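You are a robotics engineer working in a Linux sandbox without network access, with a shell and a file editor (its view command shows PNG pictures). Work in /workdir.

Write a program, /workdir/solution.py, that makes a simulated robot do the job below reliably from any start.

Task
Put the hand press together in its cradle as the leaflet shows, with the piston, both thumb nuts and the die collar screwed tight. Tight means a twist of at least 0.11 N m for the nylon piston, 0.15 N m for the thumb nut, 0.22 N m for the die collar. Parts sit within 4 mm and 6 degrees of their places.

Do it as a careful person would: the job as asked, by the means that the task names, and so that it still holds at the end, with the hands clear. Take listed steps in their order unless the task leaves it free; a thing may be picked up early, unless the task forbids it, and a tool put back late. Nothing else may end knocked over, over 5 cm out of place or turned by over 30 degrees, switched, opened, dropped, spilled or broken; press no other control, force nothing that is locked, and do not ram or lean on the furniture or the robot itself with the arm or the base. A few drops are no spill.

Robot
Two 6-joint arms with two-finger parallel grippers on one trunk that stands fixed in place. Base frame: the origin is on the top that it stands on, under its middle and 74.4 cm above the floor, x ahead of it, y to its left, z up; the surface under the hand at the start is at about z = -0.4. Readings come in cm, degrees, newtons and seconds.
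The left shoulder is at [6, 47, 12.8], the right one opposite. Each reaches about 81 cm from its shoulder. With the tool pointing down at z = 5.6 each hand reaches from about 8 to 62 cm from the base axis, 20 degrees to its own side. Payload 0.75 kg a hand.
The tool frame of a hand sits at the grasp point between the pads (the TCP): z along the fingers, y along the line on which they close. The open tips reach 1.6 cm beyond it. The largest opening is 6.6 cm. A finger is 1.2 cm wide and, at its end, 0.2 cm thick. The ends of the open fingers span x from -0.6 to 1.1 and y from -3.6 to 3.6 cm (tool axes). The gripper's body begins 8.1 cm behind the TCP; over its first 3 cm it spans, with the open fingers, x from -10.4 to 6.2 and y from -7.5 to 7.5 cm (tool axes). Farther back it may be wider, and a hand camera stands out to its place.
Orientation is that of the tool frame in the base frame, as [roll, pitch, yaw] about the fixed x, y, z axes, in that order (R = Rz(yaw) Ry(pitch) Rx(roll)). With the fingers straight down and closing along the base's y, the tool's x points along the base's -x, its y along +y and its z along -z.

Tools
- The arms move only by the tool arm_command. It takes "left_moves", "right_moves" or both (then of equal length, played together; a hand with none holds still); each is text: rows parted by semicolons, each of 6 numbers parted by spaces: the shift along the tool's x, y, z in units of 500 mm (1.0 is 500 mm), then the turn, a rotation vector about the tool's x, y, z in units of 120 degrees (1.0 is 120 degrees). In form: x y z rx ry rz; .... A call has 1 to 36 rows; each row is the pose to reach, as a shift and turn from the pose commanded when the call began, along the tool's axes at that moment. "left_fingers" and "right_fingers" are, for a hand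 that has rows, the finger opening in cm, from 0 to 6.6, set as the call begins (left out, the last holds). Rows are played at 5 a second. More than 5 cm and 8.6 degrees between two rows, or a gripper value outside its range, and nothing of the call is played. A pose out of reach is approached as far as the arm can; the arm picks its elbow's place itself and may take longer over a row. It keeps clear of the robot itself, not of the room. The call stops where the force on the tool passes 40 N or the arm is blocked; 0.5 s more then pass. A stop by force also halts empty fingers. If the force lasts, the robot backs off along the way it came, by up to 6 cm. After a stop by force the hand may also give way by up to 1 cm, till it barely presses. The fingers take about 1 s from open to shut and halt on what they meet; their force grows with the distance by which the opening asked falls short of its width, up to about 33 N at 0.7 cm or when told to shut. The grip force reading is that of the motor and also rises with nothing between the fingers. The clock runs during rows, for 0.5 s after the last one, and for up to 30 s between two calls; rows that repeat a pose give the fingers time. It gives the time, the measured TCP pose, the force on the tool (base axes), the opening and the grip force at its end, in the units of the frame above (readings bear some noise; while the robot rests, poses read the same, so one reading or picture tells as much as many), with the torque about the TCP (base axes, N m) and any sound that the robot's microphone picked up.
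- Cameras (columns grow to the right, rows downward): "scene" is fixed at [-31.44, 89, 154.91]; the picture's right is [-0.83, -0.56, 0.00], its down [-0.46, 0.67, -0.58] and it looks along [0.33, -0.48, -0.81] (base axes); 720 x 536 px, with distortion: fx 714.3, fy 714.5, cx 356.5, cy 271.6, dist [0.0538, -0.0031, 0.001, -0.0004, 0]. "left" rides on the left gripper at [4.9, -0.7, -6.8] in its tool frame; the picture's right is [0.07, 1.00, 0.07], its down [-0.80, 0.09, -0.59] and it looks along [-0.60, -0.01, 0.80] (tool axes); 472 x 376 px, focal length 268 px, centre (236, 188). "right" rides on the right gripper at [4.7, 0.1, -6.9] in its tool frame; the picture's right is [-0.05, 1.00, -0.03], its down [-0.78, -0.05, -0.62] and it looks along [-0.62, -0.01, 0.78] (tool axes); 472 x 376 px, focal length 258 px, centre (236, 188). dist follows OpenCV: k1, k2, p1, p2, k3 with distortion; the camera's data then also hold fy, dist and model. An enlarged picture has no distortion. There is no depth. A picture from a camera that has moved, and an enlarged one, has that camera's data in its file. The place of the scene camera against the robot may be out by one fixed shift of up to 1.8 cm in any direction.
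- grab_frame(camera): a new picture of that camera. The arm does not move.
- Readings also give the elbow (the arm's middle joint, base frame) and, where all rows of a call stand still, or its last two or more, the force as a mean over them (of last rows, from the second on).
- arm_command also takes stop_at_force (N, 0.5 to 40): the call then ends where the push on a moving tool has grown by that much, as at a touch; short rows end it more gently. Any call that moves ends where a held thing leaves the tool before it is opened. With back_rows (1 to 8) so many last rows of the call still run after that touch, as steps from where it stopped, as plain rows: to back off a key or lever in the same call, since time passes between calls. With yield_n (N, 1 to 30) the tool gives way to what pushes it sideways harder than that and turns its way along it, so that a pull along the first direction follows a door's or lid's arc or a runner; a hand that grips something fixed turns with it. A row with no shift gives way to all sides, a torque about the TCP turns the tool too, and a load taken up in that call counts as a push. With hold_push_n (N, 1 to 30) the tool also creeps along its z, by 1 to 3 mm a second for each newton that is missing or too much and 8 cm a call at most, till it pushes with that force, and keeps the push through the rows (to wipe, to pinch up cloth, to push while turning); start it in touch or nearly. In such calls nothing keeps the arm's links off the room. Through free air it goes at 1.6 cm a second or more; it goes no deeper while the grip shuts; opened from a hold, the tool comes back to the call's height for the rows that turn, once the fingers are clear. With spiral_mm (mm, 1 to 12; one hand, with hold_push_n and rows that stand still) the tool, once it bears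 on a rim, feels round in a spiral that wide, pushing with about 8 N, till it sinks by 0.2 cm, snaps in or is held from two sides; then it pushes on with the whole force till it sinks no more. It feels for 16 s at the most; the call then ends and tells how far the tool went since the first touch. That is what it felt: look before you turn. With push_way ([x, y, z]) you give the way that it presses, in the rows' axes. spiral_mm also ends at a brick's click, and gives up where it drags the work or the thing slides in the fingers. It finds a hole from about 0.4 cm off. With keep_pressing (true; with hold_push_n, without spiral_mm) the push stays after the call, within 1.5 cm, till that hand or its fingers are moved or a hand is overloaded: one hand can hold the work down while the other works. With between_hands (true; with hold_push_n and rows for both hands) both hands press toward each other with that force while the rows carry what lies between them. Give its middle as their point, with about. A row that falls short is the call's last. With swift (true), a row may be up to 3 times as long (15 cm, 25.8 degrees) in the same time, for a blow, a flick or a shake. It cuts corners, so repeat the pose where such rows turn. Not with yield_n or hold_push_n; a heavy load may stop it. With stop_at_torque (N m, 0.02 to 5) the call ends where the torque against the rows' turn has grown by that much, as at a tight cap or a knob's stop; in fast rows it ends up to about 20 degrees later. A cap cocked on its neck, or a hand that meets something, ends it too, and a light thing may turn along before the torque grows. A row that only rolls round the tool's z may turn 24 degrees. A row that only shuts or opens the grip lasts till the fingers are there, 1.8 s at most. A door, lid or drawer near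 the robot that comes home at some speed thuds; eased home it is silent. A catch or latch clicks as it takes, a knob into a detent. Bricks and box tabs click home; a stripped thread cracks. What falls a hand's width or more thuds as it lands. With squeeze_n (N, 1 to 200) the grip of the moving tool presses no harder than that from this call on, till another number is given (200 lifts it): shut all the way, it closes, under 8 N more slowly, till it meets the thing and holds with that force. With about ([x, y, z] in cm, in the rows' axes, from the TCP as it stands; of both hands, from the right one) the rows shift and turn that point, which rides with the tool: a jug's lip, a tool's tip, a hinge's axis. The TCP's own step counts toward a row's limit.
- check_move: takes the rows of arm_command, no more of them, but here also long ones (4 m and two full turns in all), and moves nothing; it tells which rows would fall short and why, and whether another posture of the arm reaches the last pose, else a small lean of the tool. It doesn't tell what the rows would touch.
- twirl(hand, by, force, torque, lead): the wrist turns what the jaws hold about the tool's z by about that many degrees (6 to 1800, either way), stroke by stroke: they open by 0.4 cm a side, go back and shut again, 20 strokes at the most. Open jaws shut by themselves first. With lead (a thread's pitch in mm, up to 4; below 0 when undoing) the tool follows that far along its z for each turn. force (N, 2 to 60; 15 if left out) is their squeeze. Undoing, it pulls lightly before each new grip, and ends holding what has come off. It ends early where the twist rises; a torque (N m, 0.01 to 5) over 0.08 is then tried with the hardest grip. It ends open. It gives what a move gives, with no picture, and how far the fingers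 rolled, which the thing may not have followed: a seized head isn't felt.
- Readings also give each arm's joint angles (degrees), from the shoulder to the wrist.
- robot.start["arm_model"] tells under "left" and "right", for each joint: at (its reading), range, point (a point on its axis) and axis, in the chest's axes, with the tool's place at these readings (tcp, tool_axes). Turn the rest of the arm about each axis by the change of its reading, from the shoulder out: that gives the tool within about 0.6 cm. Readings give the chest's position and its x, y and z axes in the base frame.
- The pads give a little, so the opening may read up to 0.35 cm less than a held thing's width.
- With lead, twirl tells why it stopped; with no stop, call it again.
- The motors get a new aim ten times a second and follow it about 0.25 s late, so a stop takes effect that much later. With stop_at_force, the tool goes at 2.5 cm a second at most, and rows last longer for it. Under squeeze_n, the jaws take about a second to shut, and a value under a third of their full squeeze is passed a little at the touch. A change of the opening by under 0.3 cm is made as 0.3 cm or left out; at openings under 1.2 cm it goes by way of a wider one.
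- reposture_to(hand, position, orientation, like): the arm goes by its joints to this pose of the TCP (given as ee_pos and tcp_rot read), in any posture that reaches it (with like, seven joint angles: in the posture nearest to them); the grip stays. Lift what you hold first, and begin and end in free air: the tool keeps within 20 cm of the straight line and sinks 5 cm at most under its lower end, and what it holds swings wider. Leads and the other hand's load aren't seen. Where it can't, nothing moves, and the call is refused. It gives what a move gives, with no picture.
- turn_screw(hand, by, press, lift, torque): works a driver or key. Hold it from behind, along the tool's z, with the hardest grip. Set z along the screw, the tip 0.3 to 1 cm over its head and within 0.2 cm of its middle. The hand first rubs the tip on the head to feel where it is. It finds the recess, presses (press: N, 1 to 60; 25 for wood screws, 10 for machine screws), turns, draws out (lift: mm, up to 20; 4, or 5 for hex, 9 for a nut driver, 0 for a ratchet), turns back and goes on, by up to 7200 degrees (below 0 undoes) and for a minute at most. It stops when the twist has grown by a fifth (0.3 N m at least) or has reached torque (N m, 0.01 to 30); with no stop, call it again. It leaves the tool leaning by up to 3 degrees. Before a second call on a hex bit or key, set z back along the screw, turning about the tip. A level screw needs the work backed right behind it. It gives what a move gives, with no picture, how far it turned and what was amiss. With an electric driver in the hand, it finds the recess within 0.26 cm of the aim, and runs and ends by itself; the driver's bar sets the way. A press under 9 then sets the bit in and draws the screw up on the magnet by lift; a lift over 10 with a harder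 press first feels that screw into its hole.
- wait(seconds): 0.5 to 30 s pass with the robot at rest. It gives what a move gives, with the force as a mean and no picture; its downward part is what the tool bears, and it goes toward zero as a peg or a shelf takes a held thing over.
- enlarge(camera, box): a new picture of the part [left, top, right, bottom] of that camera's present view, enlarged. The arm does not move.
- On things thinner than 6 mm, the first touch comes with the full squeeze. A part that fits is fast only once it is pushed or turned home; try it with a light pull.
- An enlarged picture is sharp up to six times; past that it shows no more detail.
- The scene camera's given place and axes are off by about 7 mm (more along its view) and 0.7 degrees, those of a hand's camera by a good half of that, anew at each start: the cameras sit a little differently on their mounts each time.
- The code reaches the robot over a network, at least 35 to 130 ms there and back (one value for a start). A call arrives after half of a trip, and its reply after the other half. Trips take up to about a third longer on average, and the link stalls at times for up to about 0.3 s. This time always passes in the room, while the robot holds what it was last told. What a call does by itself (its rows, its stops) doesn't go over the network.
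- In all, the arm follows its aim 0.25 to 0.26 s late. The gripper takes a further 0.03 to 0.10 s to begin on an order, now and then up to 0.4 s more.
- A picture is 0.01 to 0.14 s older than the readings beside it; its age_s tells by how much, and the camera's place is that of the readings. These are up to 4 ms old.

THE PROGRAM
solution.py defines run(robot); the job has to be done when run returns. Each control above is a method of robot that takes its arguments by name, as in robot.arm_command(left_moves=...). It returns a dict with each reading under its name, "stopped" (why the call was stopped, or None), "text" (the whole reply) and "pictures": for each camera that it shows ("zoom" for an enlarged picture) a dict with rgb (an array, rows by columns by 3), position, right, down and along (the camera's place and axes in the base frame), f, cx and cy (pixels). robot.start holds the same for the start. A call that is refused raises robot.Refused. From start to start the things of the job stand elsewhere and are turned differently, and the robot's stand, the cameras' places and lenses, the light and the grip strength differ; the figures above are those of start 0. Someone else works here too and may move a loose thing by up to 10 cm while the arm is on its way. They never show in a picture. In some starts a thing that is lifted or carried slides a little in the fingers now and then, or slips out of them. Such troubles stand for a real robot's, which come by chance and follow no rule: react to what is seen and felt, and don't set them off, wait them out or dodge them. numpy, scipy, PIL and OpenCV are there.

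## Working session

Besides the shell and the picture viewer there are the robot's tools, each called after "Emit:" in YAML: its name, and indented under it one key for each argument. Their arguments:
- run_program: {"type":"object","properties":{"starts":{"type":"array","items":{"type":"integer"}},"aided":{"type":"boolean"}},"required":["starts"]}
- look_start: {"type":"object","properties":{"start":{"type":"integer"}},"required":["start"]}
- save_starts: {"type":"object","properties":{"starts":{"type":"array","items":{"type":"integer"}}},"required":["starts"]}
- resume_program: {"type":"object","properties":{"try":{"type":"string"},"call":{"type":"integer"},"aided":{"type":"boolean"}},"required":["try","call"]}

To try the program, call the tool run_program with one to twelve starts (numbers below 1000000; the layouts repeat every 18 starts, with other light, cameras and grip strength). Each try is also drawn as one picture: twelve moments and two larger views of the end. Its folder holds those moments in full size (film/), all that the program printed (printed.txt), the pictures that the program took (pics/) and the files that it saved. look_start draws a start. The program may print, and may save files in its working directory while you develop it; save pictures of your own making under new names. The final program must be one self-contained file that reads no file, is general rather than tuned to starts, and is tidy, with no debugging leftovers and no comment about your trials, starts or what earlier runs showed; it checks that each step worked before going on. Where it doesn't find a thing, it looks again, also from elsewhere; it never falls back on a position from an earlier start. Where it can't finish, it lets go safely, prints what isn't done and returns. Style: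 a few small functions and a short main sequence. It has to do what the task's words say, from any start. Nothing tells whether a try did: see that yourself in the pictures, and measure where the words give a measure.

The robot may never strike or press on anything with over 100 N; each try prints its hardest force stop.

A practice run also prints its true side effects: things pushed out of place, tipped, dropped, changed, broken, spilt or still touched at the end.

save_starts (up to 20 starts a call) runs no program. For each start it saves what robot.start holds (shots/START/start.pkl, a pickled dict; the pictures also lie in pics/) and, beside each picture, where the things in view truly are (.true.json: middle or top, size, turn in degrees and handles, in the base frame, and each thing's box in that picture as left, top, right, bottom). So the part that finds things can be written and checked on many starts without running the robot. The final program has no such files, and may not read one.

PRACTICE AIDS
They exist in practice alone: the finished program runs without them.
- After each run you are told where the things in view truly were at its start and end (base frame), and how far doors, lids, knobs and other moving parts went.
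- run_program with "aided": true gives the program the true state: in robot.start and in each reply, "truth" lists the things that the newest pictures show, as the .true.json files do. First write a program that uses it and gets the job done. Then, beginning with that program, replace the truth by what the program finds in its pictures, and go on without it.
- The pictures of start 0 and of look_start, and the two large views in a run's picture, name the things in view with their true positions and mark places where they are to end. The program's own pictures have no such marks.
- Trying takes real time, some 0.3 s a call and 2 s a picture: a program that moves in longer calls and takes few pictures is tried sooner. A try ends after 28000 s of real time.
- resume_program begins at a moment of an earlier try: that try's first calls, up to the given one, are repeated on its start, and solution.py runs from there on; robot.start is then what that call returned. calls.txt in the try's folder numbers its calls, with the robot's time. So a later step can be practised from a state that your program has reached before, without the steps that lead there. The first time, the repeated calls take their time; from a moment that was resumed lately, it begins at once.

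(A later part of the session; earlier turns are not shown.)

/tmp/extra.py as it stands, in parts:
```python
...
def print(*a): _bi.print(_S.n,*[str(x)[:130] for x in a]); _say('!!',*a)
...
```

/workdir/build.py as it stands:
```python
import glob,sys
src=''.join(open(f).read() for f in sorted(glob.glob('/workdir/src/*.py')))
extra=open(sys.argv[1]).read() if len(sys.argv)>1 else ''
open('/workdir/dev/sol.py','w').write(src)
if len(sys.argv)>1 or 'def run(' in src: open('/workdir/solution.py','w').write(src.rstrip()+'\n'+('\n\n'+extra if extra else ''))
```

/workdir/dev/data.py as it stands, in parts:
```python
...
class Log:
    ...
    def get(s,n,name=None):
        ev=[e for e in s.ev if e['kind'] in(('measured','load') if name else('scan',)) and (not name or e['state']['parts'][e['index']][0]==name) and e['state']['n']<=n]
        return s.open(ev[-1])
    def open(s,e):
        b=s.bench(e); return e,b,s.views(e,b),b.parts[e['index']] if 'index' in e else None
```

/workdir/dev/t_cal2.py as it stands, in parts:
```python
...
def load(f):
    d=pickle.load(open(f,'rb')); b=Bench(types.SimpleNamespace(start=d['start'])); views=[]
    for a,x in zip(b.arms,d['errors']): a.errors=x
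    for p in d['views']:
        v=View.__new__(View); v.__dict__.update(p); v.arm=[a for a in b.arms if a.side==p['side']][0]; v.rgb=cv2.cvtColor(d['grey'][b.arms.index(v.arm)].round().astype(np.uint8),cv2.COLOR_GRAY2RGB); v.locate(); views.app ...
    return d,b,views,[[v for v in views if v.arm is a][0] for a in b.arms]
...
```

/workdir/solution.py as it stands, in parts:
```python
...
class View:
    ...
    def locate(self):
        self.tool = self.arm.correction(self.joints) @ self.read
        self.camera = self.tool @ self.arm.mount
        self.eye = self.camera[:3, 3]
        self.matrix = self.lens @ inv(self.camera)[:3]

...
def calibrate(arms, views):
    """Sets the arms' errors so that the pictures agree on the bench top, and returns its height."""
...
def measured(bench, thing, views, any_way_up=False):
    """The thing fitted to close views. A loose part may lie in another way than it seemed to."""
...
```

```bash
cd /workdir/dev && cat > t_365b.py <<'E'
from t_cal2 import *
for run,n,name in (('065_start365',388,'piston'),('062_start351',2533,'collar')):
    d,b0,views,first=load(f'/tmp/cal/{run}.pkl'); sol.shared_marks=lambda v:d['rows']; calibrate(b0.arms,views)
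    e,b,v,th=Log(run).get(n,name)
    for a,a0 in zip(b.arms,b0.arms): a.errors=a0.errors
    for x in v: x.locate()
    s=measured(b,th,v); print(run,name,'match %.2f -> %.2f'%(e['result'][1],s.match),s.middle)
E
python3 t_365b.py; cd ..; python3 build.py; diff solution.py dev/solution_063.py; grep -c "open(\|pickle\|truth\|_TRIES\|trace" solution.py; cp solution.py dev/solution_066.py
```

```text
065_start365 piston match 0.26 -> 0.64 [ 44.5  -33.51   1.6 ]
062_start351 collar match 0.41 -> 0.69 [ 38.99 -24.68   0.66]
495c495
<     finger = np.where((light - dark > 25) & (dark < 0.62 * light), grey < (dark + light) / 2, grey < 70).astype(np.uint8)
---
>     finger = np.where(light - dark > 25, grey < (dark + light) / 2, grey < 70).astype(np.uint8)
519c519
<     def misses(x, tolerance, finger_weight=3):
---
>     def misses(x, tolerance):
535c535
<         return np.r_[tamed(off, tolerance), finger_weight * tamed(fingers, 2 * tolerance), 3 * x / usual]
---
>         return np.r_[tamed(off, tolerance), 3 * tamed(fingers, 2 * tolerance), 3 * x / usual]
538,540c538,539
<     # The marks alone come first: from far off, the fingers could be drawn to a wrong outline.
<     for terms in ((20, 0), (3, 0), (3, 3), (0.8, 3)):
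<         x = least_squares(misses, x, args=terms, max_nfev=15).x
---
>     for tolerance in (20, 3, 0.8):
>         x = least_squares(misses, x, args=(tolerance,), max_nfev=15).x
0
```

Emit:
run_program:
  starts: [365,370,371,372,373,374]

```text
start 365: the program ran to its end; ended at 2894 s after 2281 calls; force stops 0; side effects: none; picture: runs/066_start365/film.png
truly, at the start (base frame, cm): pale press bar middle [26.3, 48.0, 2.7], turned 96.0 degrees; brass barrel middle [31.7, -29.6, 3.7], turned -5.0 degrees; dark press bar middle [35.9, 46.5, 2.0], turned 90.0 degrees; steel die middle [35.4, -13.6, 1.1], turned -171.0 degrees; nylon piston middle [44.3, -33.2, 1.5], turned 28.0 degrees; thumb nut middle [27.4, -13.5, 1.1], turned 152.0 degrees; thumb nut middle [42.2, -14.4, 1.1], turned 48.0 degrees; die collar middle [44.1, -18.1, 1.2], turned -113.0 degrees; press cradle middle [25.7, 9.9, 4.4], turned -87.0 degrees; hand press leaflet middle [59.7, 4.1, 12.8], turned -91.0 degrees; ribbed bar board middle [30.4, 47.4, 0.5], turned -99.0 degrees; brass parts board middle [34.8, -23.6, 0.7], turned -99.0 degrees
truly, at the end (base frame, cm): pale press bar middle [25.7, 9.9, 5.3], turned -87.0 degrees; brass barrel middle [25.7, 10.0, 10.1], turned 93.0 degrees; dark press bar middle [25.7, 10.0, 7.8], turned 93.0 degrees; steel die middle [25.7, 10.0, 13.6], turned -78.0 degrees; thumb nut middle [26.0, 4.7, 9.3], turned 27.0 degrees; thumb nut middle [25.4, 15.2, 9.3], turned -124.0 degrees; die collar middle [25.7, 10.0, 13.3], turned -175.0 degrees; ribbed bar board middle [30.4, 47.4, 0.5], turned -99.0 degrees; brass parts board middle [34.8, -23.6, 0.7], turned -99.0 degrees; press cradle middle [25.7, 9.9, 4.4],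 turned -87.0 degrees
dark bar: the dark bar tips in the fingers
nut: the nut was not where it was expected
die: the left arm was stopped: stopped in row 3 (left hand): the held thing left the tool; the commanded pose is now the measured one
collar: the right arm was stopped: stopped in row 5 (right hand): the held thing left the tool; the commanded pose is now the measured one
The press is put together.

start 370: the program ran to its end; ended at 2860 s after 2259 calls; force stops 0; side effects: none; picture: runs/066_start370/film.png
truly, at the start (base frame, cm): pale press bar middle [26.2, 51.2, 2.8], turned 92.0 degrees; brass barrel middle [41.5, -8.7, 3.3], turned 88.0 degrees; dark press bar middle [37.6, 51.2, 2.2], turned 95.0 degrees; steel die middle [40.7, -20.9, 0.9], turned 177.0 degrees; nylon piston middle [49.3, -28.4, 1.2], turned -41.0 degrees; thumb nut middle [27.4, -31.7, 0.2], turned -124.0 degrees; thumb nut middle [50.6, -20.8, 0.4], turned 92.0 degrees; die collar middle [42.5, -28.5, 1.0], turned -128.0 degrees; press cradle middle [29.4, 11.4, 3.9], turned -87.0 degrees; brass parts board middle [39.1, -19.6, 0.6], turned -89.0 degrees; hand press leaflet middle [62.6, 8.9, 12.7], turned -81.0 degrees; ribbed bar board middle [32.6, 51.4, 0.5], turned -89.0 degrees
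truly, at the end (base frame, cm): pale press bar middle [29.4, 11.3, 4.8], turned -87.0 degrees; brass barrel middle [29.4, 11.3, 9.2], turned 92.0 degrees; dark press bar middle [29.4, 11.3, 7.1], turned 93.0 degrees; steel die middle [29.4, 11.4, 12.5], turned -122.0 degrees; thumb nut middle [29.3, 16.2, 8.5], turned 136.0 degrees; thumb nut middle [29.6, 6.4, 8.5], turned 51.0 degrees; die collar middle [29.4, 11.3, 12.2], turned 130.0 degrees; ribbed bar board middle [32.6, 51.4, 0.5], turned -89.0 degrees; brass parts board middle [39.1, -19.6, 0.6], turned -89.0 degrees; press cradle middle [29.4, 11.4, 3.9], turned -87.0 degrees
piston: the piston was not where it was expected
The press is put together.

start 371: the program ran to its end; ended at 2354 s after 1925 calls; force stops 0; side effects: none; picture: runs/066_start371/film.png
truly, at the start (base frame, cm): pale press bar middle [23.7, 37.4, 3.0], turned 98.0 degrees; brass barrel middle [43.2, -22.7, 3.9], turned 85.0 degrees; dark press bar middle [34.4, 36.9, 2.3], turned 74.0 degrees; steel die middle [28.4, -34.7, 1.4], turned 85.0 degrees; nylon piston middle [37.7, -34.9, 2.1], turned -24.0 degrees; thumb nut middle [41.6, -45.0, 1.4], turned 143.0 degrees; thumb nut middle [29.2, -21.8, 1.4], turned 168.0 degrees; die collar middle [29.0, -45.0, 1.4], turned 143.0 degrees; press cradle middle [26.7, -2.2, 4.6], turned -87.0 degrees; ribbed bar board middle [27.4, 37.2, 0.7], turned -95.0 degrees; hand press leaflet middle [58.6, 3.8, 13.0], turned -86.0 degrees; brass parts board middle [35.6, -33.7, 1.0], turned -87.0 degrees
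truly, at the end (base frame, cm): pale press bar middle [26.7, -2.3, 5.6], turned -87.0 degrees; brass barrel middle [26.7, -2.4, 10.4], turned 92.0 degrees; dark press bar middle [26.7, -2.4, 8.1], turned 93.0 degrees; steel die middle [26.8, -2.3, 14.0], turned -121.0 degrees; thumb nut middle [26.9, -7.7, 9.6], turned -170.0 degrees; thumb nut middle [26.6, 2.9, 9.6], turned 92.0 degrees; die collar middle [26.7, -2.4, 13.6], turned -6.0 degrees; ribbed bar board middle [27.4, 37.2, 0.7], turned -95.0 degrees; brass parts board middle [35.6, -33.7, 1.0], turned -87.0 degrees
The press is put together.

start 372: the program ran to its end; ended at 2685 s after 2111 calls; force stops 0; side effects: none; picture: runs/066_start372/film.png
truly, at the start (base frame, cm): pale press bar middle [26.5, 42.9, 3.2], turned -103.0 degrees; brass barrel middle [45.9, -25.6, 3.7], turned 96.0 degrees; dark press bar middle [37.6, 40.9, 2.6], turned 73.0 degrees; steel die middle [30.3, -21.2, 1.3], turned -36.0 degrees; nylon piston middle [26.0, -31.4, 1.6], turned -142.0 degrees; thumb nut middle [28.7, -24.4, 1.3], turned -19.0 degrees; thumb nut middle [37.8, -40.9, 1.3], turned 124.0 degrees; die collar middle [28.8, -44.6, 1.0], turned 64.0 degrees; press cradle middle [32.9, 1.7, 4.4], turned -107.0 degrees; brass parts board middle [36.6, -31.6, 0.9], turned -91.0 degrees; hand press leaflet middle [61.1, 5.2, 13.0], turned -91.0 degrees; ribbed bar board middle [31.3, 41.8, 0.9], turned -103.0 degrees
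truly, at the end (base frame, cm): pale press bar middle [32.9, 1.8, 5.2], turned -107.0 degrees; brass barrel middle [32.8, 1.7, 9.7], turned -106.0 degrees; dark press bar middle [32.8, 1.7, 7.6], turned -107.0 degrees; steel die middle [32.9, 1.7, 13.1], turned -171.0 degrees; thumb nut middle [31.5, -3.0, 9.0], turned 39.0 degrees; thumb nut middle [34.2, 6.5, 9.0], turned -111.0 degrees; die collar middle [32.8, 1.7, 12.7], turned 5.0 degrees; ribbed bar board middle [31.3, 41.8, 0.9], turned -103.0 degrees; brass parts board middle [36.6, -31.6, 0.9], turned -91.0 degrees
The press is put together.

start 373: the program ran to its end; ended at 2663 s after 2153 calls; force stops 0; side effects: none; picture: runs/066_start373/film.png
truly, at the start (base frame, cm): pale press bar middle [36.6, 40.7, 3.2], turned -111.0 degrees; brass barrel middle [41.4, -23.0, 3.7], turned -89.0 degrees; dark press bar middle [45.7, 40.3, 2.6], turned 84.0 degrees; steel die middle [19.2, -28.2, 0.7], turned 73.0 degrees; nylon piston middle [33.0, -18.1, 2.0], turned -144.0 degrees; thumb nut middle [24.2, -20.9, 1.4], turned -156.0 degrees; thumb nut middle [18.0, -36.9, 0.7], turned 151.0 degrees; die collar middle [28.4, -33.6, 1.5], turned 108.0 degrees; press cradle middle [33.6, 3.3, 4.4], turned -124.0 degrees; hand press leaflet middle [59.2, -3.6, 13.2], turned -101.0 degrees; brass parts board middle [31.9, -27.3, 1.1], turned -96.0 degrees; ribbed bar board middle [40.8, 40.7, 1.0], turned -96.0 degrees
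truly, at the end (base frame, cm): pale press bar middle [33.6, 3.2, 5.2], turned 56.0 degrees; brass barrel middle [33.6, 3.2, 9.6], turned 57.0 degrees; dark press bar middle [33.6, 3.2, 7.5], turned -124.0 degrees; steel die middle [33.5, 3.1, 12.8], turned 99.0 degrees; thumb nut middle [36.2, 7.2, 8.8], turned -20.0 degrees; thumb nut middle [31.0, -0.9, 8.8], turned 117.0 degrees; die collar middle [33.6, 3.2, 12.5], turned -71.0 degrees; ribbed bar board middle [40.8, 40.7, 1.0], turned -96.0 degrees; brass parts board middle [31.9, -27.3, 1.1], turned -96.0 degrees
die: the die was not where it was expected
The press is put together.

start 374: the program ran to its end; ended at 2369 s after 1961 calls; force stops 0; side effects: none; picture: runs/066_start374/film.png
truly, at the start (base frame, cm): pale press bar middle [15.5, 21.0, 2.5], turned 101.0 degrees; brass barrel middle [44.5, -38.6, 3.3], turned 102.0 degrees; dark press bar middle [24.0, 22.7, 1.9], turned 98.0 degrees; steel die middle [39.5, -54.9, 0.9], turned -54.0 degrees; nylon piston middle [43.6, -50.3, 1.6], turned -122.0 degrees; thumb nut middle [32.2, -56.8, 0.9], turned -126.0 degrees; thumb nut middle [32.6, -36.6, 0.9], turned -5.0 degrees; die collar middle [23.9, -36.6, 0.6], turned -58.0 degrees; brass parts board middle [36.4, -46.0, 0.5], turned -77.0 degrees; press cradle middle [25.4, -14.9, 4.0], turned -79.0 degrees; ribbed bar board middle [19.1, 21.7, 0.3], turned -79.0 degrees; hand press leaflet middle [54.4, -6.5, 12.6], turned -79.0 degrees
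truly, at the end (base frame, cm): pale press bar middle [25.4, -15.0, 4.8], turned 101.0 degrees; brass barrel middle [25.4, -15.0, 9.4], turned 99.0 degrees; dark press bar middle [25.4, -15.0, 7.2], turned -80.0 degrees; steel die middle [25.4, -15.0, 12.7], turned 19.0 degrees; thumb nut middle [26.2, -19.9, 8.6], turned -22.0 degrees; thumb nut middle [24.6, -10.1, 8.6], turned 142.0 degrees; die collar middle [25.4, -15.0, 12.4], turned 37.0 degrees; brass parts board middle [36.4, -46.0, 0.5], turned -77.0 degrees; ribbed bar board middle [19.1, 21.7, 0.3], turned -79.0 degrees; press cradle middle [25.4, -14.9, 4.0], turned -79.0 degrees
die: the die was not where it was expected
The press is put together.
```

```bash
cd /workdir && cmp solution.py dev/solution_066.py && echo same; wc solution.py; ls; ls runs 2>/dev/null | tail -20; cat dev/endcheck.py
```

```text
same
 1589  9755 76726 solution.py
build.py
dev
ed.py
exp
mk.sh
pics
runs
shots
solution.py
src
start0
truth_all.py
062_start357
063_start358
063_start359
063_start360
063_start361
063_start362
063_start363
064_start364
064_start365
064_start366
064_start367
064_start368
064_start369
065_start365
066_start365
066_start370
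066_start371
066_start372
066_start373
066_start374
import numpy as np
# start: cradle(x,y,z,yaw), pale(x,y,z,yaw), barrel, dark, die, nut, nut, collar   (true end values from the replies; cradle from the start where it is hidden at the end)
R={
330:[(29.9,-17.3,3.6,-80),(29.9,-17.3,4.5,100),(29.9,-17.4,8.9,-82),(29.9,-17.4,6.8,-80),(29.9,-17.4,12.2),(29.2,-12.5,8.2),(30.6,-22.2,8.2),(29.9,-17.4,11.9)],
331:[(29.3,-1.8,4.7,-89),(29.3,-1.8,5.6,91),(29.3,-1.9,10.3,92),(29.3,-1.8,8.1,-89),(29.3,-1.8,13.7),(29.5,-7.0,9.5),(29.1,3.3,9.5),(29.3,-1.9,13.4)],
332:[(25.0,8.2,4.6,-87),(25.0,8.0,5.4,-87),(25.0,8.0,9.9,92),(25.0,8.0,7.8,93),(25.0,8.0,13.2),(24.8,12.9,9.1),(25.2,3.0,9.1),(25.0,8.0,12.9)],
333:[(23.3,3.6,3.8,-93),(23.4,3.5,4.7,-93),(23.4,3.6,9.2,85),(23.3,3.6,7.1,86),(23.3,3.7,12.6),(23.8,8.6,8.5),(23.0,-1.4,8.5),(23.4,3.6,12.3)],
334:[(29.5,11.2,3.9,-87),(29.5,11.2,4.8,-87),(29.5,11.3,9.2,92),(29.5,11.3,7.1,93),(29.5,11.3,12.5),(29.3,16.2,8.5),(29.6,6.4,8.5),(29.5,11.3,12.2)],
335:[(26.7,-2.2,4.6,-87),(26.7,-2.3,5.6,-87),(26.7,-2.2,10.4,92),(26.7,-2.2,8.1,93),(26.7,-2.2,14.0),(26.9,-7.5,9.6),(26.5,3.1,9.6),(26.7,-2.2,13.6)],
336:[(32.9,1.7,4.4,-107),(32.9,1.8,5.2,-107),(32.9,1.8,9.7,74),(32.9,1.8,7.6,-107),(32.9,1.8,13.1),(34.3,6.5,9.0),(31.5,-3.0,9.0),(32.9,1.8,12.7)],
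337:[(33.6,3.3,4.4,-124),(33.7,3.5,5.2,56),(33.8,3.5,9.6,57),(33.7,3.5,7.5,-124),(33.8,3.5,12.8),(31.2,-0.5,8.8),(36.4,7.6,8.8),(33.8,3.5,12.5)],
338:[(25.4,-14.9,4.0,-79),(25.4,-15.0,4.8,-79),(25.4,-15.1,9.4,99),(25.4,-15.1,7.2,100),(25.4,-15.1,12.7),(26.2,-20.0,8.6),(24.6,-10.2,8.6),(25.4,-15.1,12.4)],
339:[(28.9,-5.1,4.0,-87),(29.0,-5.1,4.9,92),(29.0,-5.1,9.8,-89),(29.0,-5.1,7.4,92),(28.9,-5.1,13.3),(29.1,-10.5,8.9),(28.8,0.2,8.9),(29.0,-5.1,13.0)],
340:[(28.3,6.6,4.1,-97),(28.3,6.7,4.9,83),(28.3,6.7,9.3,-97),(28.3,6.7,7.2,83),(28.3,6.7,12.5),(28.9,11.5,8.5),(27.7,1.9,8.5),(28.3,6.7,12.2)],
341:[(27.0,8.6,3.9,-115),(27.0,8.5,4.8,-115),(27.0,8.6,9.4,66),(27.0,8.6,7.2,-115),(27.0,8.6,12.8),(29.1,13.2,8.6),(24.9,4.0,8.6),(27.0,8.6,12.4)],
}
import sys,os
if os.path.exists('/workdir/dev/endmore.py'): exec(open('/workdir/dev/endmore.py').read())
H=np.array([.9,5.4,3.2,8.7,4.6,4.6,8.3])
for k,(c,*p) in R.items():
    s=np.hypot(p[4][0]-p[5][0],p[4][1]-p[5][1])/9.8      # size from the studs' spacing, independent of heights
    dz=np.array([q[2]-c[2] for q in p])-H*s
    xy=max(np.hypot(q[0]-c[0],q[1]-c[1]) for q in (p[0],p[1],p[2],p[3],p[6]))
    yaw=max(abs((q[3]-c[3]+90)%180-90) for q in p[:3])
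    print(k,'size %.3f'%s,'dz',dz.round(2),'max xy %.2f'%xy,'max turn',yaw)
```

Emit:
run_program:
  starts: [375,376,377,378,379]
  aided: false

```text
start 375: the program ran to its end; ended at 2365 s after 1964 calls; force stops 0; side effects: none; picture: runs/067_start375/film.png
truly, at the start (base frame, cm): pale press bar middle [27.2, 32.0, 2.3], turned 97.0 degrees; brass barrel middle [37.9, -40.8, 3.3], turned 110.0 degrees; dark press bar middle [35.3, 33.3, 1.6], turned 97.0 degrees; steel die middle [42.9, -31.1, 0.7], turned -115.0 degrees; nylon piston middle [25.7, -39.7, 1.4], turned -21.0 degrees; thumb nut middle [24.0, -30.5, 0.7], turned 22.0 degrees; thumb nut middle [42.4, -36.2, 0.7], turned -94.0 degrees; die collar middle [24.6, -48.4, 0.7], turned -168.0 degrees; press cradle middle [28.9, -5.1, 4.0], turned -87.0 degrees; hand press leaflet middle [59.2, 1.5, 12.3], turned -97.0 degrees; ribbed bar board middle [32.3, 32.4, 0.0], turned -78.0 degrees; brass parts board middle [32.2, -42.7, 0.3], turned -91.0 degrees
truly, at the end (base frame, cm): pale press bar middle [29.0, -5.2, 4.9], turned 92.0 degrees; brass barrel middle [29.0, -5.3, 9.8], turned -87.0 degrees; dark press bar middle [29.0, -5.3, 7.4], turned 92.0 degrees; steel die middle [28.9, -5.3, 13.3], turned -89.0 degrees; thumb nut middle [29.3, -10.6, 8.9], turned -81.0 degrees; thumb nut middle [28.7, 0.1, 8.9], turned 72.0 degrees; die collar middle [29.0, -5.3, 13.0], turned -14.0 degrees; brass parts board middle [32.1, -42.7, 0.3], turned -92.0 degrees; ribbed bar board middle [32.3, 32.4, 0.0], turned -78.0 degrees
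nut: the right arm was stopped: stopped in row 5 (right hand): the held thing left the tool; the commanded pose is now the measured one
nut: the nut was not where it was expected
The press is put together.

start 376: the program ran to its end; ended at 2988 s after 2336 calls; force stops 0; side effects: none; picture: runs/067_start376/film.png
truly, at the start (base frame, cm): pale press bar middle [28.3, 48.1, 2.8], turned -122.0 degrees; brass barrel middle [36.2, -19.5, 3.4], turned -157.0 degrees; dark press bar middle [37.5, 43.8, 2.2], turned -124.0 degrees; steel die middle [29.4, -14.3, 1.1], turned -55.0 degrees; thumb nut middle [25.5, -46.4, 0.4], turned -2.0 degrees; thumb nut middle [19.6, -16.8, 1.1], turned 64.0 degrees; die collar middle [16.7, -38.3, 0.4], turned 9.0 degrees; press cradle middle [28.3, 6.6, 4.1], turned -97.0 degrees; ribbed bar board middle [32.9, 46.0, 0.6], turned -115.0 degrees; hand press leaflet middle [58.2, -0.5, 12.9], turned -91.0 degrees; brass parts board middle [28.4, -24.6, 0.7], turned -93.0 degrees
truly, at the end (base frame, cm): pale press bar middle [28.3, 6.5, 4.9], turned 83.0 degrees; brass barrel middle [28.3, 6.6, 9.3], turned -98.0 degrees; dark press bar middle [28.3, 6.6, 7.2], turned -97.0 degrees; steel die middle [28.3, 6.6, 12.5], turned -7.0 degrees; thumb nut middle [29.0, 11.4, 8.5], turned 0.0 degrees; thumb nut middle [27.7, 1.9, 8.5], turned -15.0 degrees; die collar middle [28.3, 6.6, 12.2], turned -17.0 degrees; ribbed bar board middle [32.9, 46.0, 0.6], turned -115.0 degrees; brass parts board middle [28.3, -24.8, 0.7], turned -94.0 degrees; press cradle middle [28.3, 6.6, 4.1], turned -97.0 degrees
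dark bar: the left arm was stopped: stopped in row 5 (left hand): the held thing left the tool; the commanded pose is now the measured one
die: the right arm was stopped: stopped in row 5 (right hand): the held thing left the tool; the commanded pose is now the measured one
die: the left arm was stopped: stopped in row 6 (left hand): the held thing left the tool; the commanded pose is now the measured one
die: the die was not where it was expected
The press is put together.

start 377: the program ran to its end; ended at 3252 s after 2442 calls; force stops 0; side effects: none; picture: runs/067_start377/film.png
truly, at the start (base frame, cm): pale press bar middle [33.5, 44.5, 2.5], turned -75.0 degrees; brass barrel middle [32.9, -17.4, 3.2], turned 46.0 degrees; dark press bar middle [42.0, 47.0, 1.9], turned 88.0 degrees; steel die middle [17.3, -31.4, 0.8], turned 93.0 degrees; nylon piston middle [31.2, -33.8, 1.4], turned 80.0 degrees; thumb nut middle [23.0, -21.4, 0.8], turned 178.0 degrees; thumb nut middle [13.3, -13.4, 0.0], turned -81.0 degrees; die collar middle [23.5, -33.1, 0.8], turned -106.0 degrees; hand press leaflet middle [54.4, -5.0, 12.5], turned -104.0 degrees; press cradle middle [27.0, 8.6, 3.9], turned -115.0 degrees; ribbed bar board middle [37.7, 45.6, 0.3], turned -89.0 degrees; brass parts board middle [23.4, -24.5, 0.4], turned -98.0 degrees
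truly, at the end (base frame, cm): pale press bar middle [27.0, 8.5, 4.8], turned -115.0 degrees; brass barrel middle [27.0, 8.4, 9.4], turned 63.0 degrees; dark press bar middle [27.0, 8.4, 7.2], turned -115.0 degrees; steel die middle [26.9, 8.4, 12.8], turned 11.0 degrees; thumb nut middle [29.2, 13.0, 8.6], turned 19.0 degrees; thumb nut middle [24.7, 3.9, 8.6], turned 128.0 degrees; die collar middle [27.0, 8.4, 12.4], turned 127.0 degrees; ribbed bar board middle [37.7, 45.6, 0.3], turned -89.0 degrees; brass parts board middle [23.4, -24.7, 0.4], turned -99.0 degrees; press cradle middle [27.0, 8.6, 3.9], turned -115.0 degrees
The press is put together.

start 378: the program ran to its end; ended at 2259 s after 1895 calls; force stops 0; side effects: none; picture: runs/067_start378/film.png
truly, at the start (base frame, cm): pale press bar middle [28.2, 40.1, 3.0], turned 90.0 degrees; brass barrel middle [44.0, -22.4, 3.2], turned -86.0 degrees; dark press bar middle [37.1, 38.8, 2.3], turned -90.0 degrees; steel die middle [24.0, -32.3, 1.1], turned -36.0 degrees; nylon piston middle [38.6, -38.0, 1.7], turned 60.0 degrees; thumb nut middle [32.4, -30.2, 1.1], turned 130.0 degrees; thumb nut middle [26.9, -25.8, 1.1], turned -135.0 degrees; die collar middle [29.4, -43.7, 1.2], turned -104.0 degrees; press cradle middle [28.6, -1.7, 4.1], turned -90.0 degrees; ribbed bar board middle [32.0, 39.4, 0.7], turned -97.0 degrees; brass parts board middle [34.1, -33.4, 0.7], turned -80.0 degrees; hand press leaflet middle [62.0, -9.3, 12.9], turned -95.0 degrees
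truly, at the end (base frame, cm): pale press bar middle [28.6, -1.6, 5.0], turned 90.0 degrees; brass barrel middle [28.5, -1.5, 9.5], turned -91.0 degrees; dark press bar middle [28.6, -1.5, 7.3], turned -90.0 degrees; steel die middle [28.5, -1.5, 12.8], turned -4.0 degrees; thumb nut middle [28.5, -6.5, 8.7], turned -154.0 degrees; thumb nut middle [28.6, 3.4, 8.7], turned -52.0 degrees; die collar middle [28.6, -1.5, 12.4], turned -81.0 degrees; ribbed bar board middle [32.0, 39.4, 0.7], turned -97.0 degrees; brass parts board middle [34.2, -33.4, 0.7], turned -80.0 degrees
barrel: the fingers did not get round the barrel
The press is put together.

start 379: the program ran to its end; ended at 3124 s after 2403 calls; force stops 0; side effects: none; picture: runs/067_start379/film.png
truly, at the start (base frame, cm): pale press bar middle [30.8, 41.9, 3.0], turned 75.0 degrees; brass barrel middle [37.7, -17.8, 4.1], turned 38.0 degrees; dark press bar middle [40.7, 35.6, 2.4], turned 77.0 degrees; steel die middle [25.2, -34.8, 1.5], turned 40.0 degrees; nylon piston middle [31.3, -35.2, 2.2], turned -142.0 degrees; thumb nut middle [20.8, -24.5, 1.5], turned 76.0 degrees; thumb nut middle [19.1, -34.0, 1.5], turned 139.0 degrees; die collar middle [38.8, -35.4, 1.4], turned 57.0 degrees; press cradle middle [26.0, 4.4, 4.8], turned -98.0 degrees; brass parts board middle [28.4, -28.3, 1.1], turned -98.0 degrees; hand press leaflet middle [59.5, 3.4, 13.1], turned -101.0 degrees; ribbed bar board middle [36.4, 39.1, 0.8], turned -116.0 degrees
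truly, at the end (base frame, cm): pale press bar middle [26.0, 4.2, 5.7], turned 82.0 degrees; brass barrel middle [26.0, 4.3, 10.5], turned 83.0 degrees; dark press bar middle [26.0, 4.3, 8.2], turned 82.0 degrees; steel die middle [26.0, 4.3, 14.1], turned 37.0 degrees; thumb nut middle [25.3, -1.0, 9.7], turned 94.0 degrees; thumb nut middle [26.7, 9.6, 9.7], turned 57.0 degrees; die collar middle [26.0, 4.3, 13.8], turned 92.0 degrees; ribbed bar board middle [36.4, 39.1, 0.8], turned -116.0 degrees; brass parts board middle [28.4, -28.3, 1.1], turned -98.0 degrees
barrel: the right arm was stopped: stopped in row 4 (right hand): the held thing left the tool; the commanded pose is now the measured one
nut: the right arm was stopped: stopped in row 5 (right hand): the held thing left the tool; the commanded pose is now the measured one
The press is put together.
```

```bash
cd /workdir && cat > /tmp/more.py <<'E'
import numpy as np
R={
375:[(28.9,-5.1,4.0,-87),(29.0,-5.2,4.9,92),(29.0,-5.3,9.8,-87),(29.0,-5.3,7.4,92),(28.9,-5.3,13.3),(29.3,-10.6,8.9),(28.7,0.1,8.9),(29.0,-5.3,13.0)],
376:[(28.3,6.6,4.1,-97),(28.3,6.5,4.9,83),(28.3,6.6,9.3,-98),(28.3,6.6,7.2,-97),(28.3,6.6,12.5),(29.0,11.4,8.5),(27.7,1.9,8.5),(28.3,6.6,12.2)],
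377:[(27.0,8.6,3.9,-115),(27.0,8.5,4.8,-115),(27.0,8.4,9.4,63),(27.0,8.4,7.2,-115),(26.9,8.4,12.8),(29.2,13.0,8.6),(24.7,3.9,8.6),(27.0,8.4,12.4)],
378:[(28.6,-1.7,4.1,-90),(28.6,-1.6,5.0,90),(28.5,-1.5,9.5,-91),(28.6,-1.5,7.3,-90),(28.5,-1.5,12.8),(28.5,-6.5,8.7),(28.6,3.4,8.7),(28.6,-1.5,12.4)],
379:[(26.0,4.4,4.8,-98),(26.0,4.2,5.7,82),(26.0,4.3,10.5,83),(26.0,4.3,8.2,82),(26.0,4.3,14.1),(25.3,-1.0,9.7),(26.7,9.6,9.7),(26.0,4.3,13.8)],
}
H=np.array([.9,5.4,3.2,8.7,4.6,4.6,8.3])
for k,(c,*p) in R.items():
    s=np.hypot(p[4][0]-p[5][0],p[4][1]-p[5][1])/9.8
    dz=np.array([q[2]-c[2] for q in p])-H*s
    xy=max(np.hypot(q[0]-c[0],q[1]-c[1]) for q in (p[0],p[1],p[2],p[3],p[6]))
    yaw=max(abs((q[3]-c[3]+90)%180-90) for q in p[:3])
    print(k,'size %.3f'%s,'dz',dz.round(2),'max xy %.2f'%xy,'max turn',yaw)
E
python3 /tmp/more.py; for s in 375 376 377 378 379; do echo == $s; grep -i -c "thud" runs/067_start$s/calls.txt; grep -i -E "thud|crack" runs/067_start$s/calls.txt | cut -c1-250 | head; done; head -c 600 runs/067_start375/calls.txt; cat dev/sheet.py
```

```text
375 size 1.094 dz [-0.08 -0.11 -0.1  -0.21 -0.13 -0.13 -0.08] max xy 0.22 max turn 1
376 size 0.978 dz [-0.08 -0.08 -0.03 -0.11 -0.1  -0.1  -0.02] max xy 0.10 max turn 1
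377 size 1.036 dz [-0.03 -0.09 -0.01 -0.11 -0.07 -0.07 -0.1 ] max xy 0.22 max turn 2
378 size 1.010 dz [-0.01 -0.06 -0.03 -0.09 -0.05 -0.05 -0.09] max xy 0.22 max turn 1
379 size 1.091 dz [-0.08 -0.19 -0.09 -0.19 -0.12 -0.12 -0.06] max xy 0.20 max turn 1
== 375
0
== 376
0
== 377
0
== 378
0
== 379
0
1 4.4 s arm_command
2 8.1 s arm_command
3 10.3 s arm_command
4 10.4 s enlarge
5 10.4 s enlarge
6 10.4 s enlarge
7 10.5 s enlarge
8 13.3 s arm_command
9 13.3 s enlarge
10 13.3 s enlarge
11 13.4 s enlarge
12 13.4 s enlarge
13 17.8 s arm_command
14 17.8 s enlarge
15 17.9 s enlarge
16 17.9 s enlarge
17 18.0 s enlarge
18 22.9 s arm_command
19 23.0 s enlarge
20 23.0 s enlarge
21 23.1 s enlarge
22 23.1 s enlarge
23 27.9 s arm_command
24 27.9 s enlarge
25 27.9 s enlarge
26 28.0 s enlarge
27 28.0 s enlarge
28 33.6 s arm_command
29 33.6 s enlarge
30 33.7 s enlarge
31 33.7 s enlarge
32 33.8 s enlarge
33 import sys,glob,cv2,numpy as np,re
run,a,b=sys.argv[1],int(sys.argv[2]),int(sys.argv[3]); mode=sys.argv[4] if len(sys.argv)>4 else 'one'
fs=sorted((int(re.search(r'(\d+)_zoom',f).group(1)),f) for f in glob.glob(f'/workdir/runs/{run}/pics/*_zoom.png'))
fs=[x for x in fs if a<=x[0]<=b]; ims=[]
if mode=='wide':
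    k=0
    while k+3<len(fs):
        if fs[k+3][0]==fs[k][0]+3:
            t=[cv2.imread(f) for _,f in fs[k:k+4]]; ims.append((fs[k][0],np.vstack([np.hstack(t[:2]),np.hstack(t[2:])]))); k+=4
        else: k+=1
else: ims=[(n,cv2.imread(f)) for n,f in fs]
step=int(sys.argv[5]) if len(sys.argv)>5 else 1
ims=ims[::step][:20]; C=4 if len(ims)>6 else min(3,len(ims)); W=1280//C; out=[]
for n,im in ims:
    im=cv2.resize(im,(W,int(W*.8)),interpolation=cv2.INTER_AREA); cv2.putText(im,str(n),(5,22),0,.7,(0,255,0),2); out.append(im)
while len(out)%C: out.append(out[0]*0)
cv2.imwrite('/tmp/a.png',np.vstack([np.hstack(out[i:i+C]) for i in range(0,len(out),C)])); print([n for n,_ in ims])
```

View /workdir/runs/067_start376/film.png

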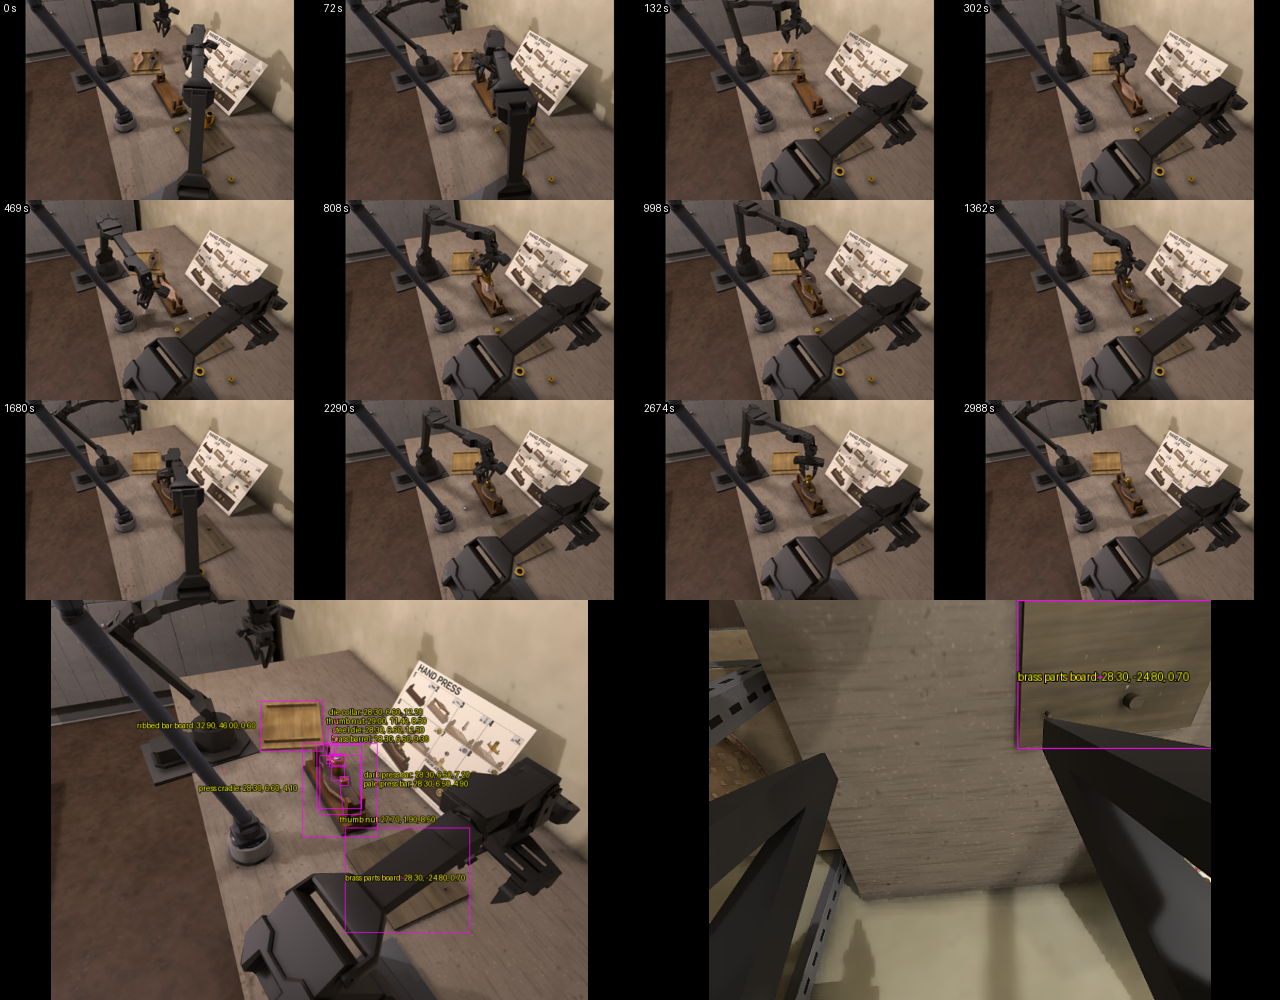

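```bash
cd /workdir && python3 - <<'E'
import cv2,numpy as np
ims=[]
for s in (375,377,378,379):
    im=cv2.imread(f'runs/067_start{s}/film.png')
    a=cv2.resize(im[400:600,960:1280],(640,400),interpolation=cv2.INTER_CUBIC)
    cv2.putText(a,str(s),(5,60),0,.8,(0,255,0),2); ims.append(a)
cv2.imwrite('/tmp/ends067.png',np.vstack([np.hstack(ims[:2]),np.hstack(ims[2:])]))
E
ls runs/067_start375/film | head -20; for s in 375 376 377 378 379; do ls runs/067_start$s/pics/*_zoom.png | wc -l; done; grep -n "^def " solution.py | tail -40; sed -n '/^def run/,$p' solution.py; for s in 370 371 372 373 374; do echo == $s; cat runs/066_start$s/printed.txt; done
```

```text
00_0s.png
01_53s.png
02_111s.png
03_207s.png
04_327s.png
05_510s.png
06_836s.png
07_1030s.png
08_1280s.png
09_1582s.png
10_1945s.png
11_2365s.png
821
915
825
783
824
999:def glimpse(bench, arm, thing, leeway):
1007:def seek(bench, thing, everywhere):
1028:def find(bench, arm, wanted):
1058:def width(part):
1062:def grips(part, leans=(0,), shifts=(0,), twist=0):
1071:def ranked(options, cost):
1077:def cramp(tool, room):
1085:def strain(bench, arm, part, T, grip, rise=HOVER + 2):
1097:def seat_strain(bench, arm, step, seat, grip):
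1101:def builder_for(bench, step):
1113:def mounting_grip(bench, arm, step, T):
1121:def resting_poses(bench, part, grip):
1131:def staging_grips(bench, arm, part, T):
1145:def free_place(bench, arm, taker, part, grip, suits):
1169:def check_load(arm):
1186:def sink(arm, depth, force=9):
1199:def relax(arm):
1206:def stir(arm, radius=0.4):
1211:def home_in(arm, target, tip, tolerance=0.05):
1225:def take_hold(bench, arm, part, grip, squeeze):
1242:def pick(bench, arm, part, grip):
1256:def release(bench, arm):
1263:def set_down(bench, arm, taker, suits):
1283:def lower(bench, arm, step, aside):
1308:def skew(bench, part):
1314:def square_up(bench, arm):
1325:def straighten(bench, arm, part, tolerance):
1339:def mount(bench, arm, step):
1356:def press_home(bench, arm, step):
1374:def tighten(arm, enough):
1389:def follow_thread(bench, arm, step, height):
1400:def screw(bench, arm, step):
1472:def leaflet_steps(bench):
1486:def stage(bench, arm, builder, step):
1506:def fetch(bench, step):
1523:def finish(bench, step):
1541:def empty_hands(bench):
1553:def attempt(bench, step):
1562:def assemble(bench, troubles):
1576:def run(robot):
def run(robot):
    bench, troubles = Bench(robot), (Trouble, robot.Refused)
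    try:
        survey(bench)
        assemble(bench, troubles)
        print("The press is put together.")
    except troubles as trouble:
        left = [part.name for part in bench.parts if part not in bench.press]
        print(f"Stopped, as {trouble}. Not fitted: {', '.join(left) or 'all parts'}.")
    for tidy_up in (empty_hands, lambda bench: bench.active and park(bench, bench.active)):
        try:
            tidy_up(bench)
        except troubles as trouble:
            print(f"While clearing the hands: {trouble}.")
== 370
piston: the piston was not where it was expected
The press is put together.
== 371
The press is put together.
== 372
The press is put together.
== 373
die: the die was not where it was expected
The press is put together.
== 374
die: the die was not where it was expected
The press is put together.
```

View /tmp/ends067.png

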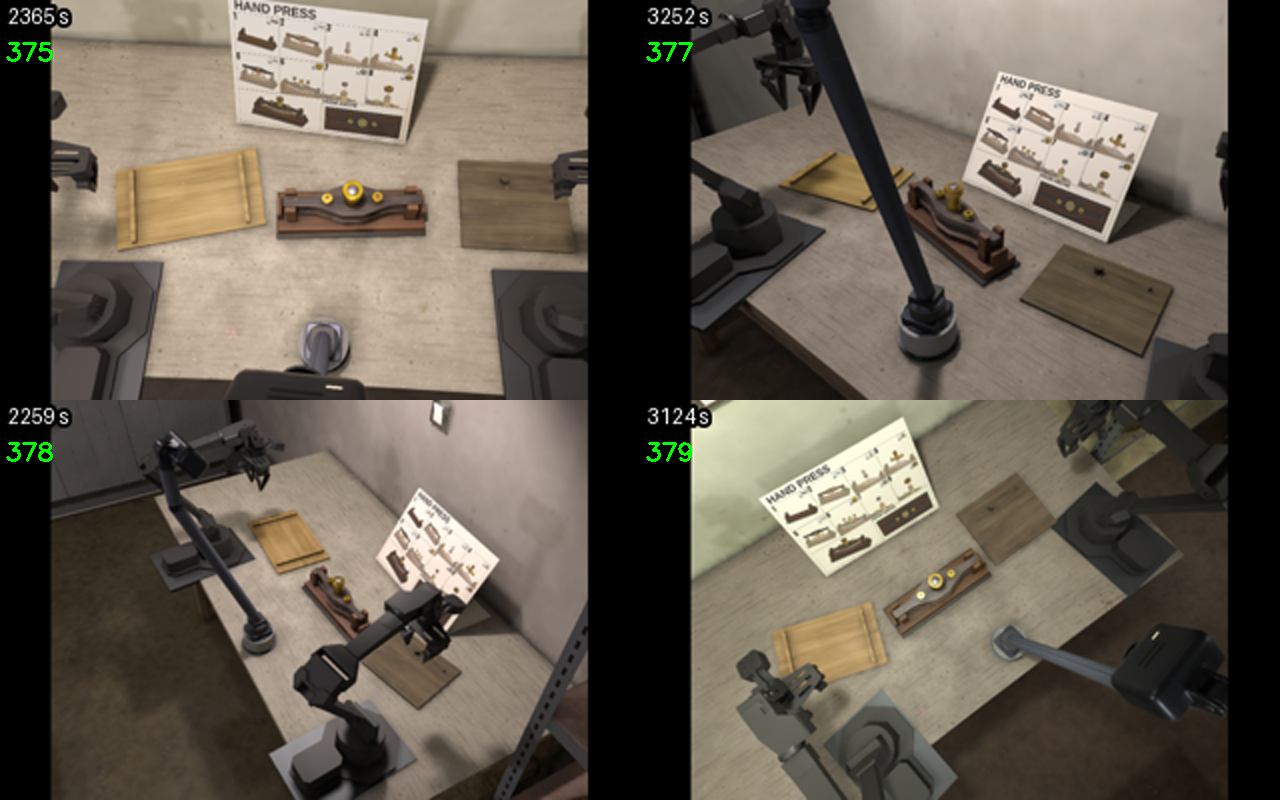

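```bash
cd /workdir && sed -n 1374,1470p solution.py; for s in 375 376 377 378 379; do echo == $s; awk '{print $4}' runs/067_start$s/calls.txt | sort | uniq -c | tr '\n' ' '; echo; awk '$4=="twirl"{printf "%s(%s) ",$1,$2}' runs/067_start$s/calls.txt; echo; done; ls runs/067_start375/pics | head -20
```

```text
def tighten(arm, enough):
    """Turns on in small steps with the hardest grip till the twist is enough, and returns the most that it felt."""
    def twist():
        arm.roll(2.9)
        return arm.twist

    idle = np.mean([twist() for _ in range(4)])
    arm.grip(0)
    twists, most = [twist() for _ in range(2)], 0
    while len(twists) < 11 and most < enough:
        twists.append(twist())
        most = max(most, np.median(twists[-3:]) - idle)
    return most


def follow_thread(bench, arm, step, height):
    """Notes where the part stands between the open fingers, since the press may shift under the strokes."""
    part, place = step.part, step.part.hold[1]
    part.pose = raised(step.seats()[0], max(height, 0))
    shift = glimpse(bench, arm, part, 0.7).outer(place) - part.outer(place)
    update(bench, step.base, moved(step.base.pose, shift * (1, 1, 0)))
    if norm(apply(inv(arm.tool), part.outer(place))[:2]) > 0.6:
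        raise Trouble(f"the {part.name} is not between the fingers")
    return part.outer(place)


def screw(bench, arm, step):
    """Runs the part down its thread stroke by stroke till it resists, then tightens it."""
    part, (_, place, depth) = step.part, step.part.hold
    height, clear, centre = step.height(), width(part) + 0.8, part.outer(place)
    first, last, depth = -155, 155, depth - 0.5
    if step.aside:
        # Beside the barrel, the fingers have room only while the gap between them faces it.
        first, last = wrapped(arm.bearing(centre) - heading(step.base.middle - centre), 180) + np.array([-35, 35])
        depth += 0.45
    tool = pose(centre + UP * depth, rz(arm.bearing(centre) - first) @ DOWN)
    go(bench, arm, raised(tool, 5.5))
    arm.grip(clear)
    home_in(arm, raised(tool, 3.8), UP, 0.12)
    sink(arm, arm.tool[2, 3] - tool[2, 3])
    step.engaged, resisted, twists = True, False, [0, 0]
    while height > -0.5 and len(twists) < 14:
        tool[:3, 3] = follow_thread(bench, arm, step, height) + UP * depth
        arm.roll(first - arm.wrist)
        arm.nudge(moved(tool, turn=UP * rotvec(arm.tool @ inv(tool))[2]))
        try:
            if resisted:
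                twists.append(tighten(arm, step.torque + 0.04))
                if twists[-1] > step.torque + 0.04 or min(twists[-3:]) > step.torque:
                    return
            arm.grip(0, squeeze=180 * step.torque)
            resisted = arm.roll(last - arm.wrist, pace=10, stop_at_torque=0.06 + 0.45 * step.torque)
        finally:
            arm.grip(clear)
        height -= step.pitch * (arm.wrist - first) / 360
    raise Trouble(f"the {part.name} does not come tight")


# ---------------------------------------------------------------- the job

ATTEMPTS = 20


class Step:
    """A part and its seat on a base: `level` above the cradle's foot, and `aside` from the base's axis.

    Coming down, the part first touches at the height `entry` above its seat and stops by itself at `rest`.
    """

    def __init__(self, cradle, part, base, level, entry, rest=0.0, aside=0.0, pitch=0.0, torque=0.0, push_fit=False):
        self.cradle, self.part, self.base, self.level, self.aside = cradle, part, base, level, aside
        self.entry, self.rest = entry * part.size, rest * part.size
        self.pitch, self.torque, self.push_fit = pitch, torque, push_fit
        self.engaged, self.attempts = False, 0

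    def seats(self):
        """The seated pose, in each of the turns that come to the same."""
        level = self.cradle.outer(UP * self.level)
        mouth = self.base.outer((self.aside, 0, self.base.inner(level + UP * self.entry)[2]))
        turns = range(0, 360, 30 if self.part.name in ROUND else 180)
        return [pose(np.r_[mouth[:2], level[2]], rz(heading(self.cradle.pose[:3, 0]) + turn)) for turn in turns]

    def height(self):
        return self.part.pose[2, 3] - self.seats()[0][2, 3]

    def within(self, height):
        """Whether the part sits squarely over its seat, no higher than this."""
        T, turnable = inv(self.seats()[0]) @ self.part.pose, self.part.name in ROUND
        in_line = turnable or abs(wrapped(heading(T[:3, 0]), 180)) < 15
        level = tilt(T) < (8 if turnable or height > 1 else 3)
        return in_line and level and norm(T[:2, 3]) < (0.8 if self.engaged else 0.5) and -0.35 < T[2, 3] < height

    def begun(self):
        if self.engaged and norm((self.part.pose - self.seats()[0])[:2, 3]) < 1:
            return True
        return self.within(self.rest + 0.5 if self.pitch or self.push_fit else 0.25)

== 375
   1137 arm_command       6 check_move     821 enlarge 

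== 376
   1374 arm_command      47 check_move     915 enlarge 

== 377
   1514 arm_command     103 check_move     825 enlarge 

== 378
   1100 arm_command      12 check_move     783 enlarge 

== 379
   1495 arm_command      84 check_move     824 enlarge 

000_left.json
000_left.png
000_right.json
000_right.png
000_scene.json
000_scene.png
005_zoom.json
005_zoom.png
006_zoom.json
006_zoom.png
007_zoom.json
007_zoom.png
008_zoom.json
008_zoom.png
011_zoom.json
011_zoom.png
012_zoom.json
012_zoom.png
013_zoom.json
013_zoom.png
```

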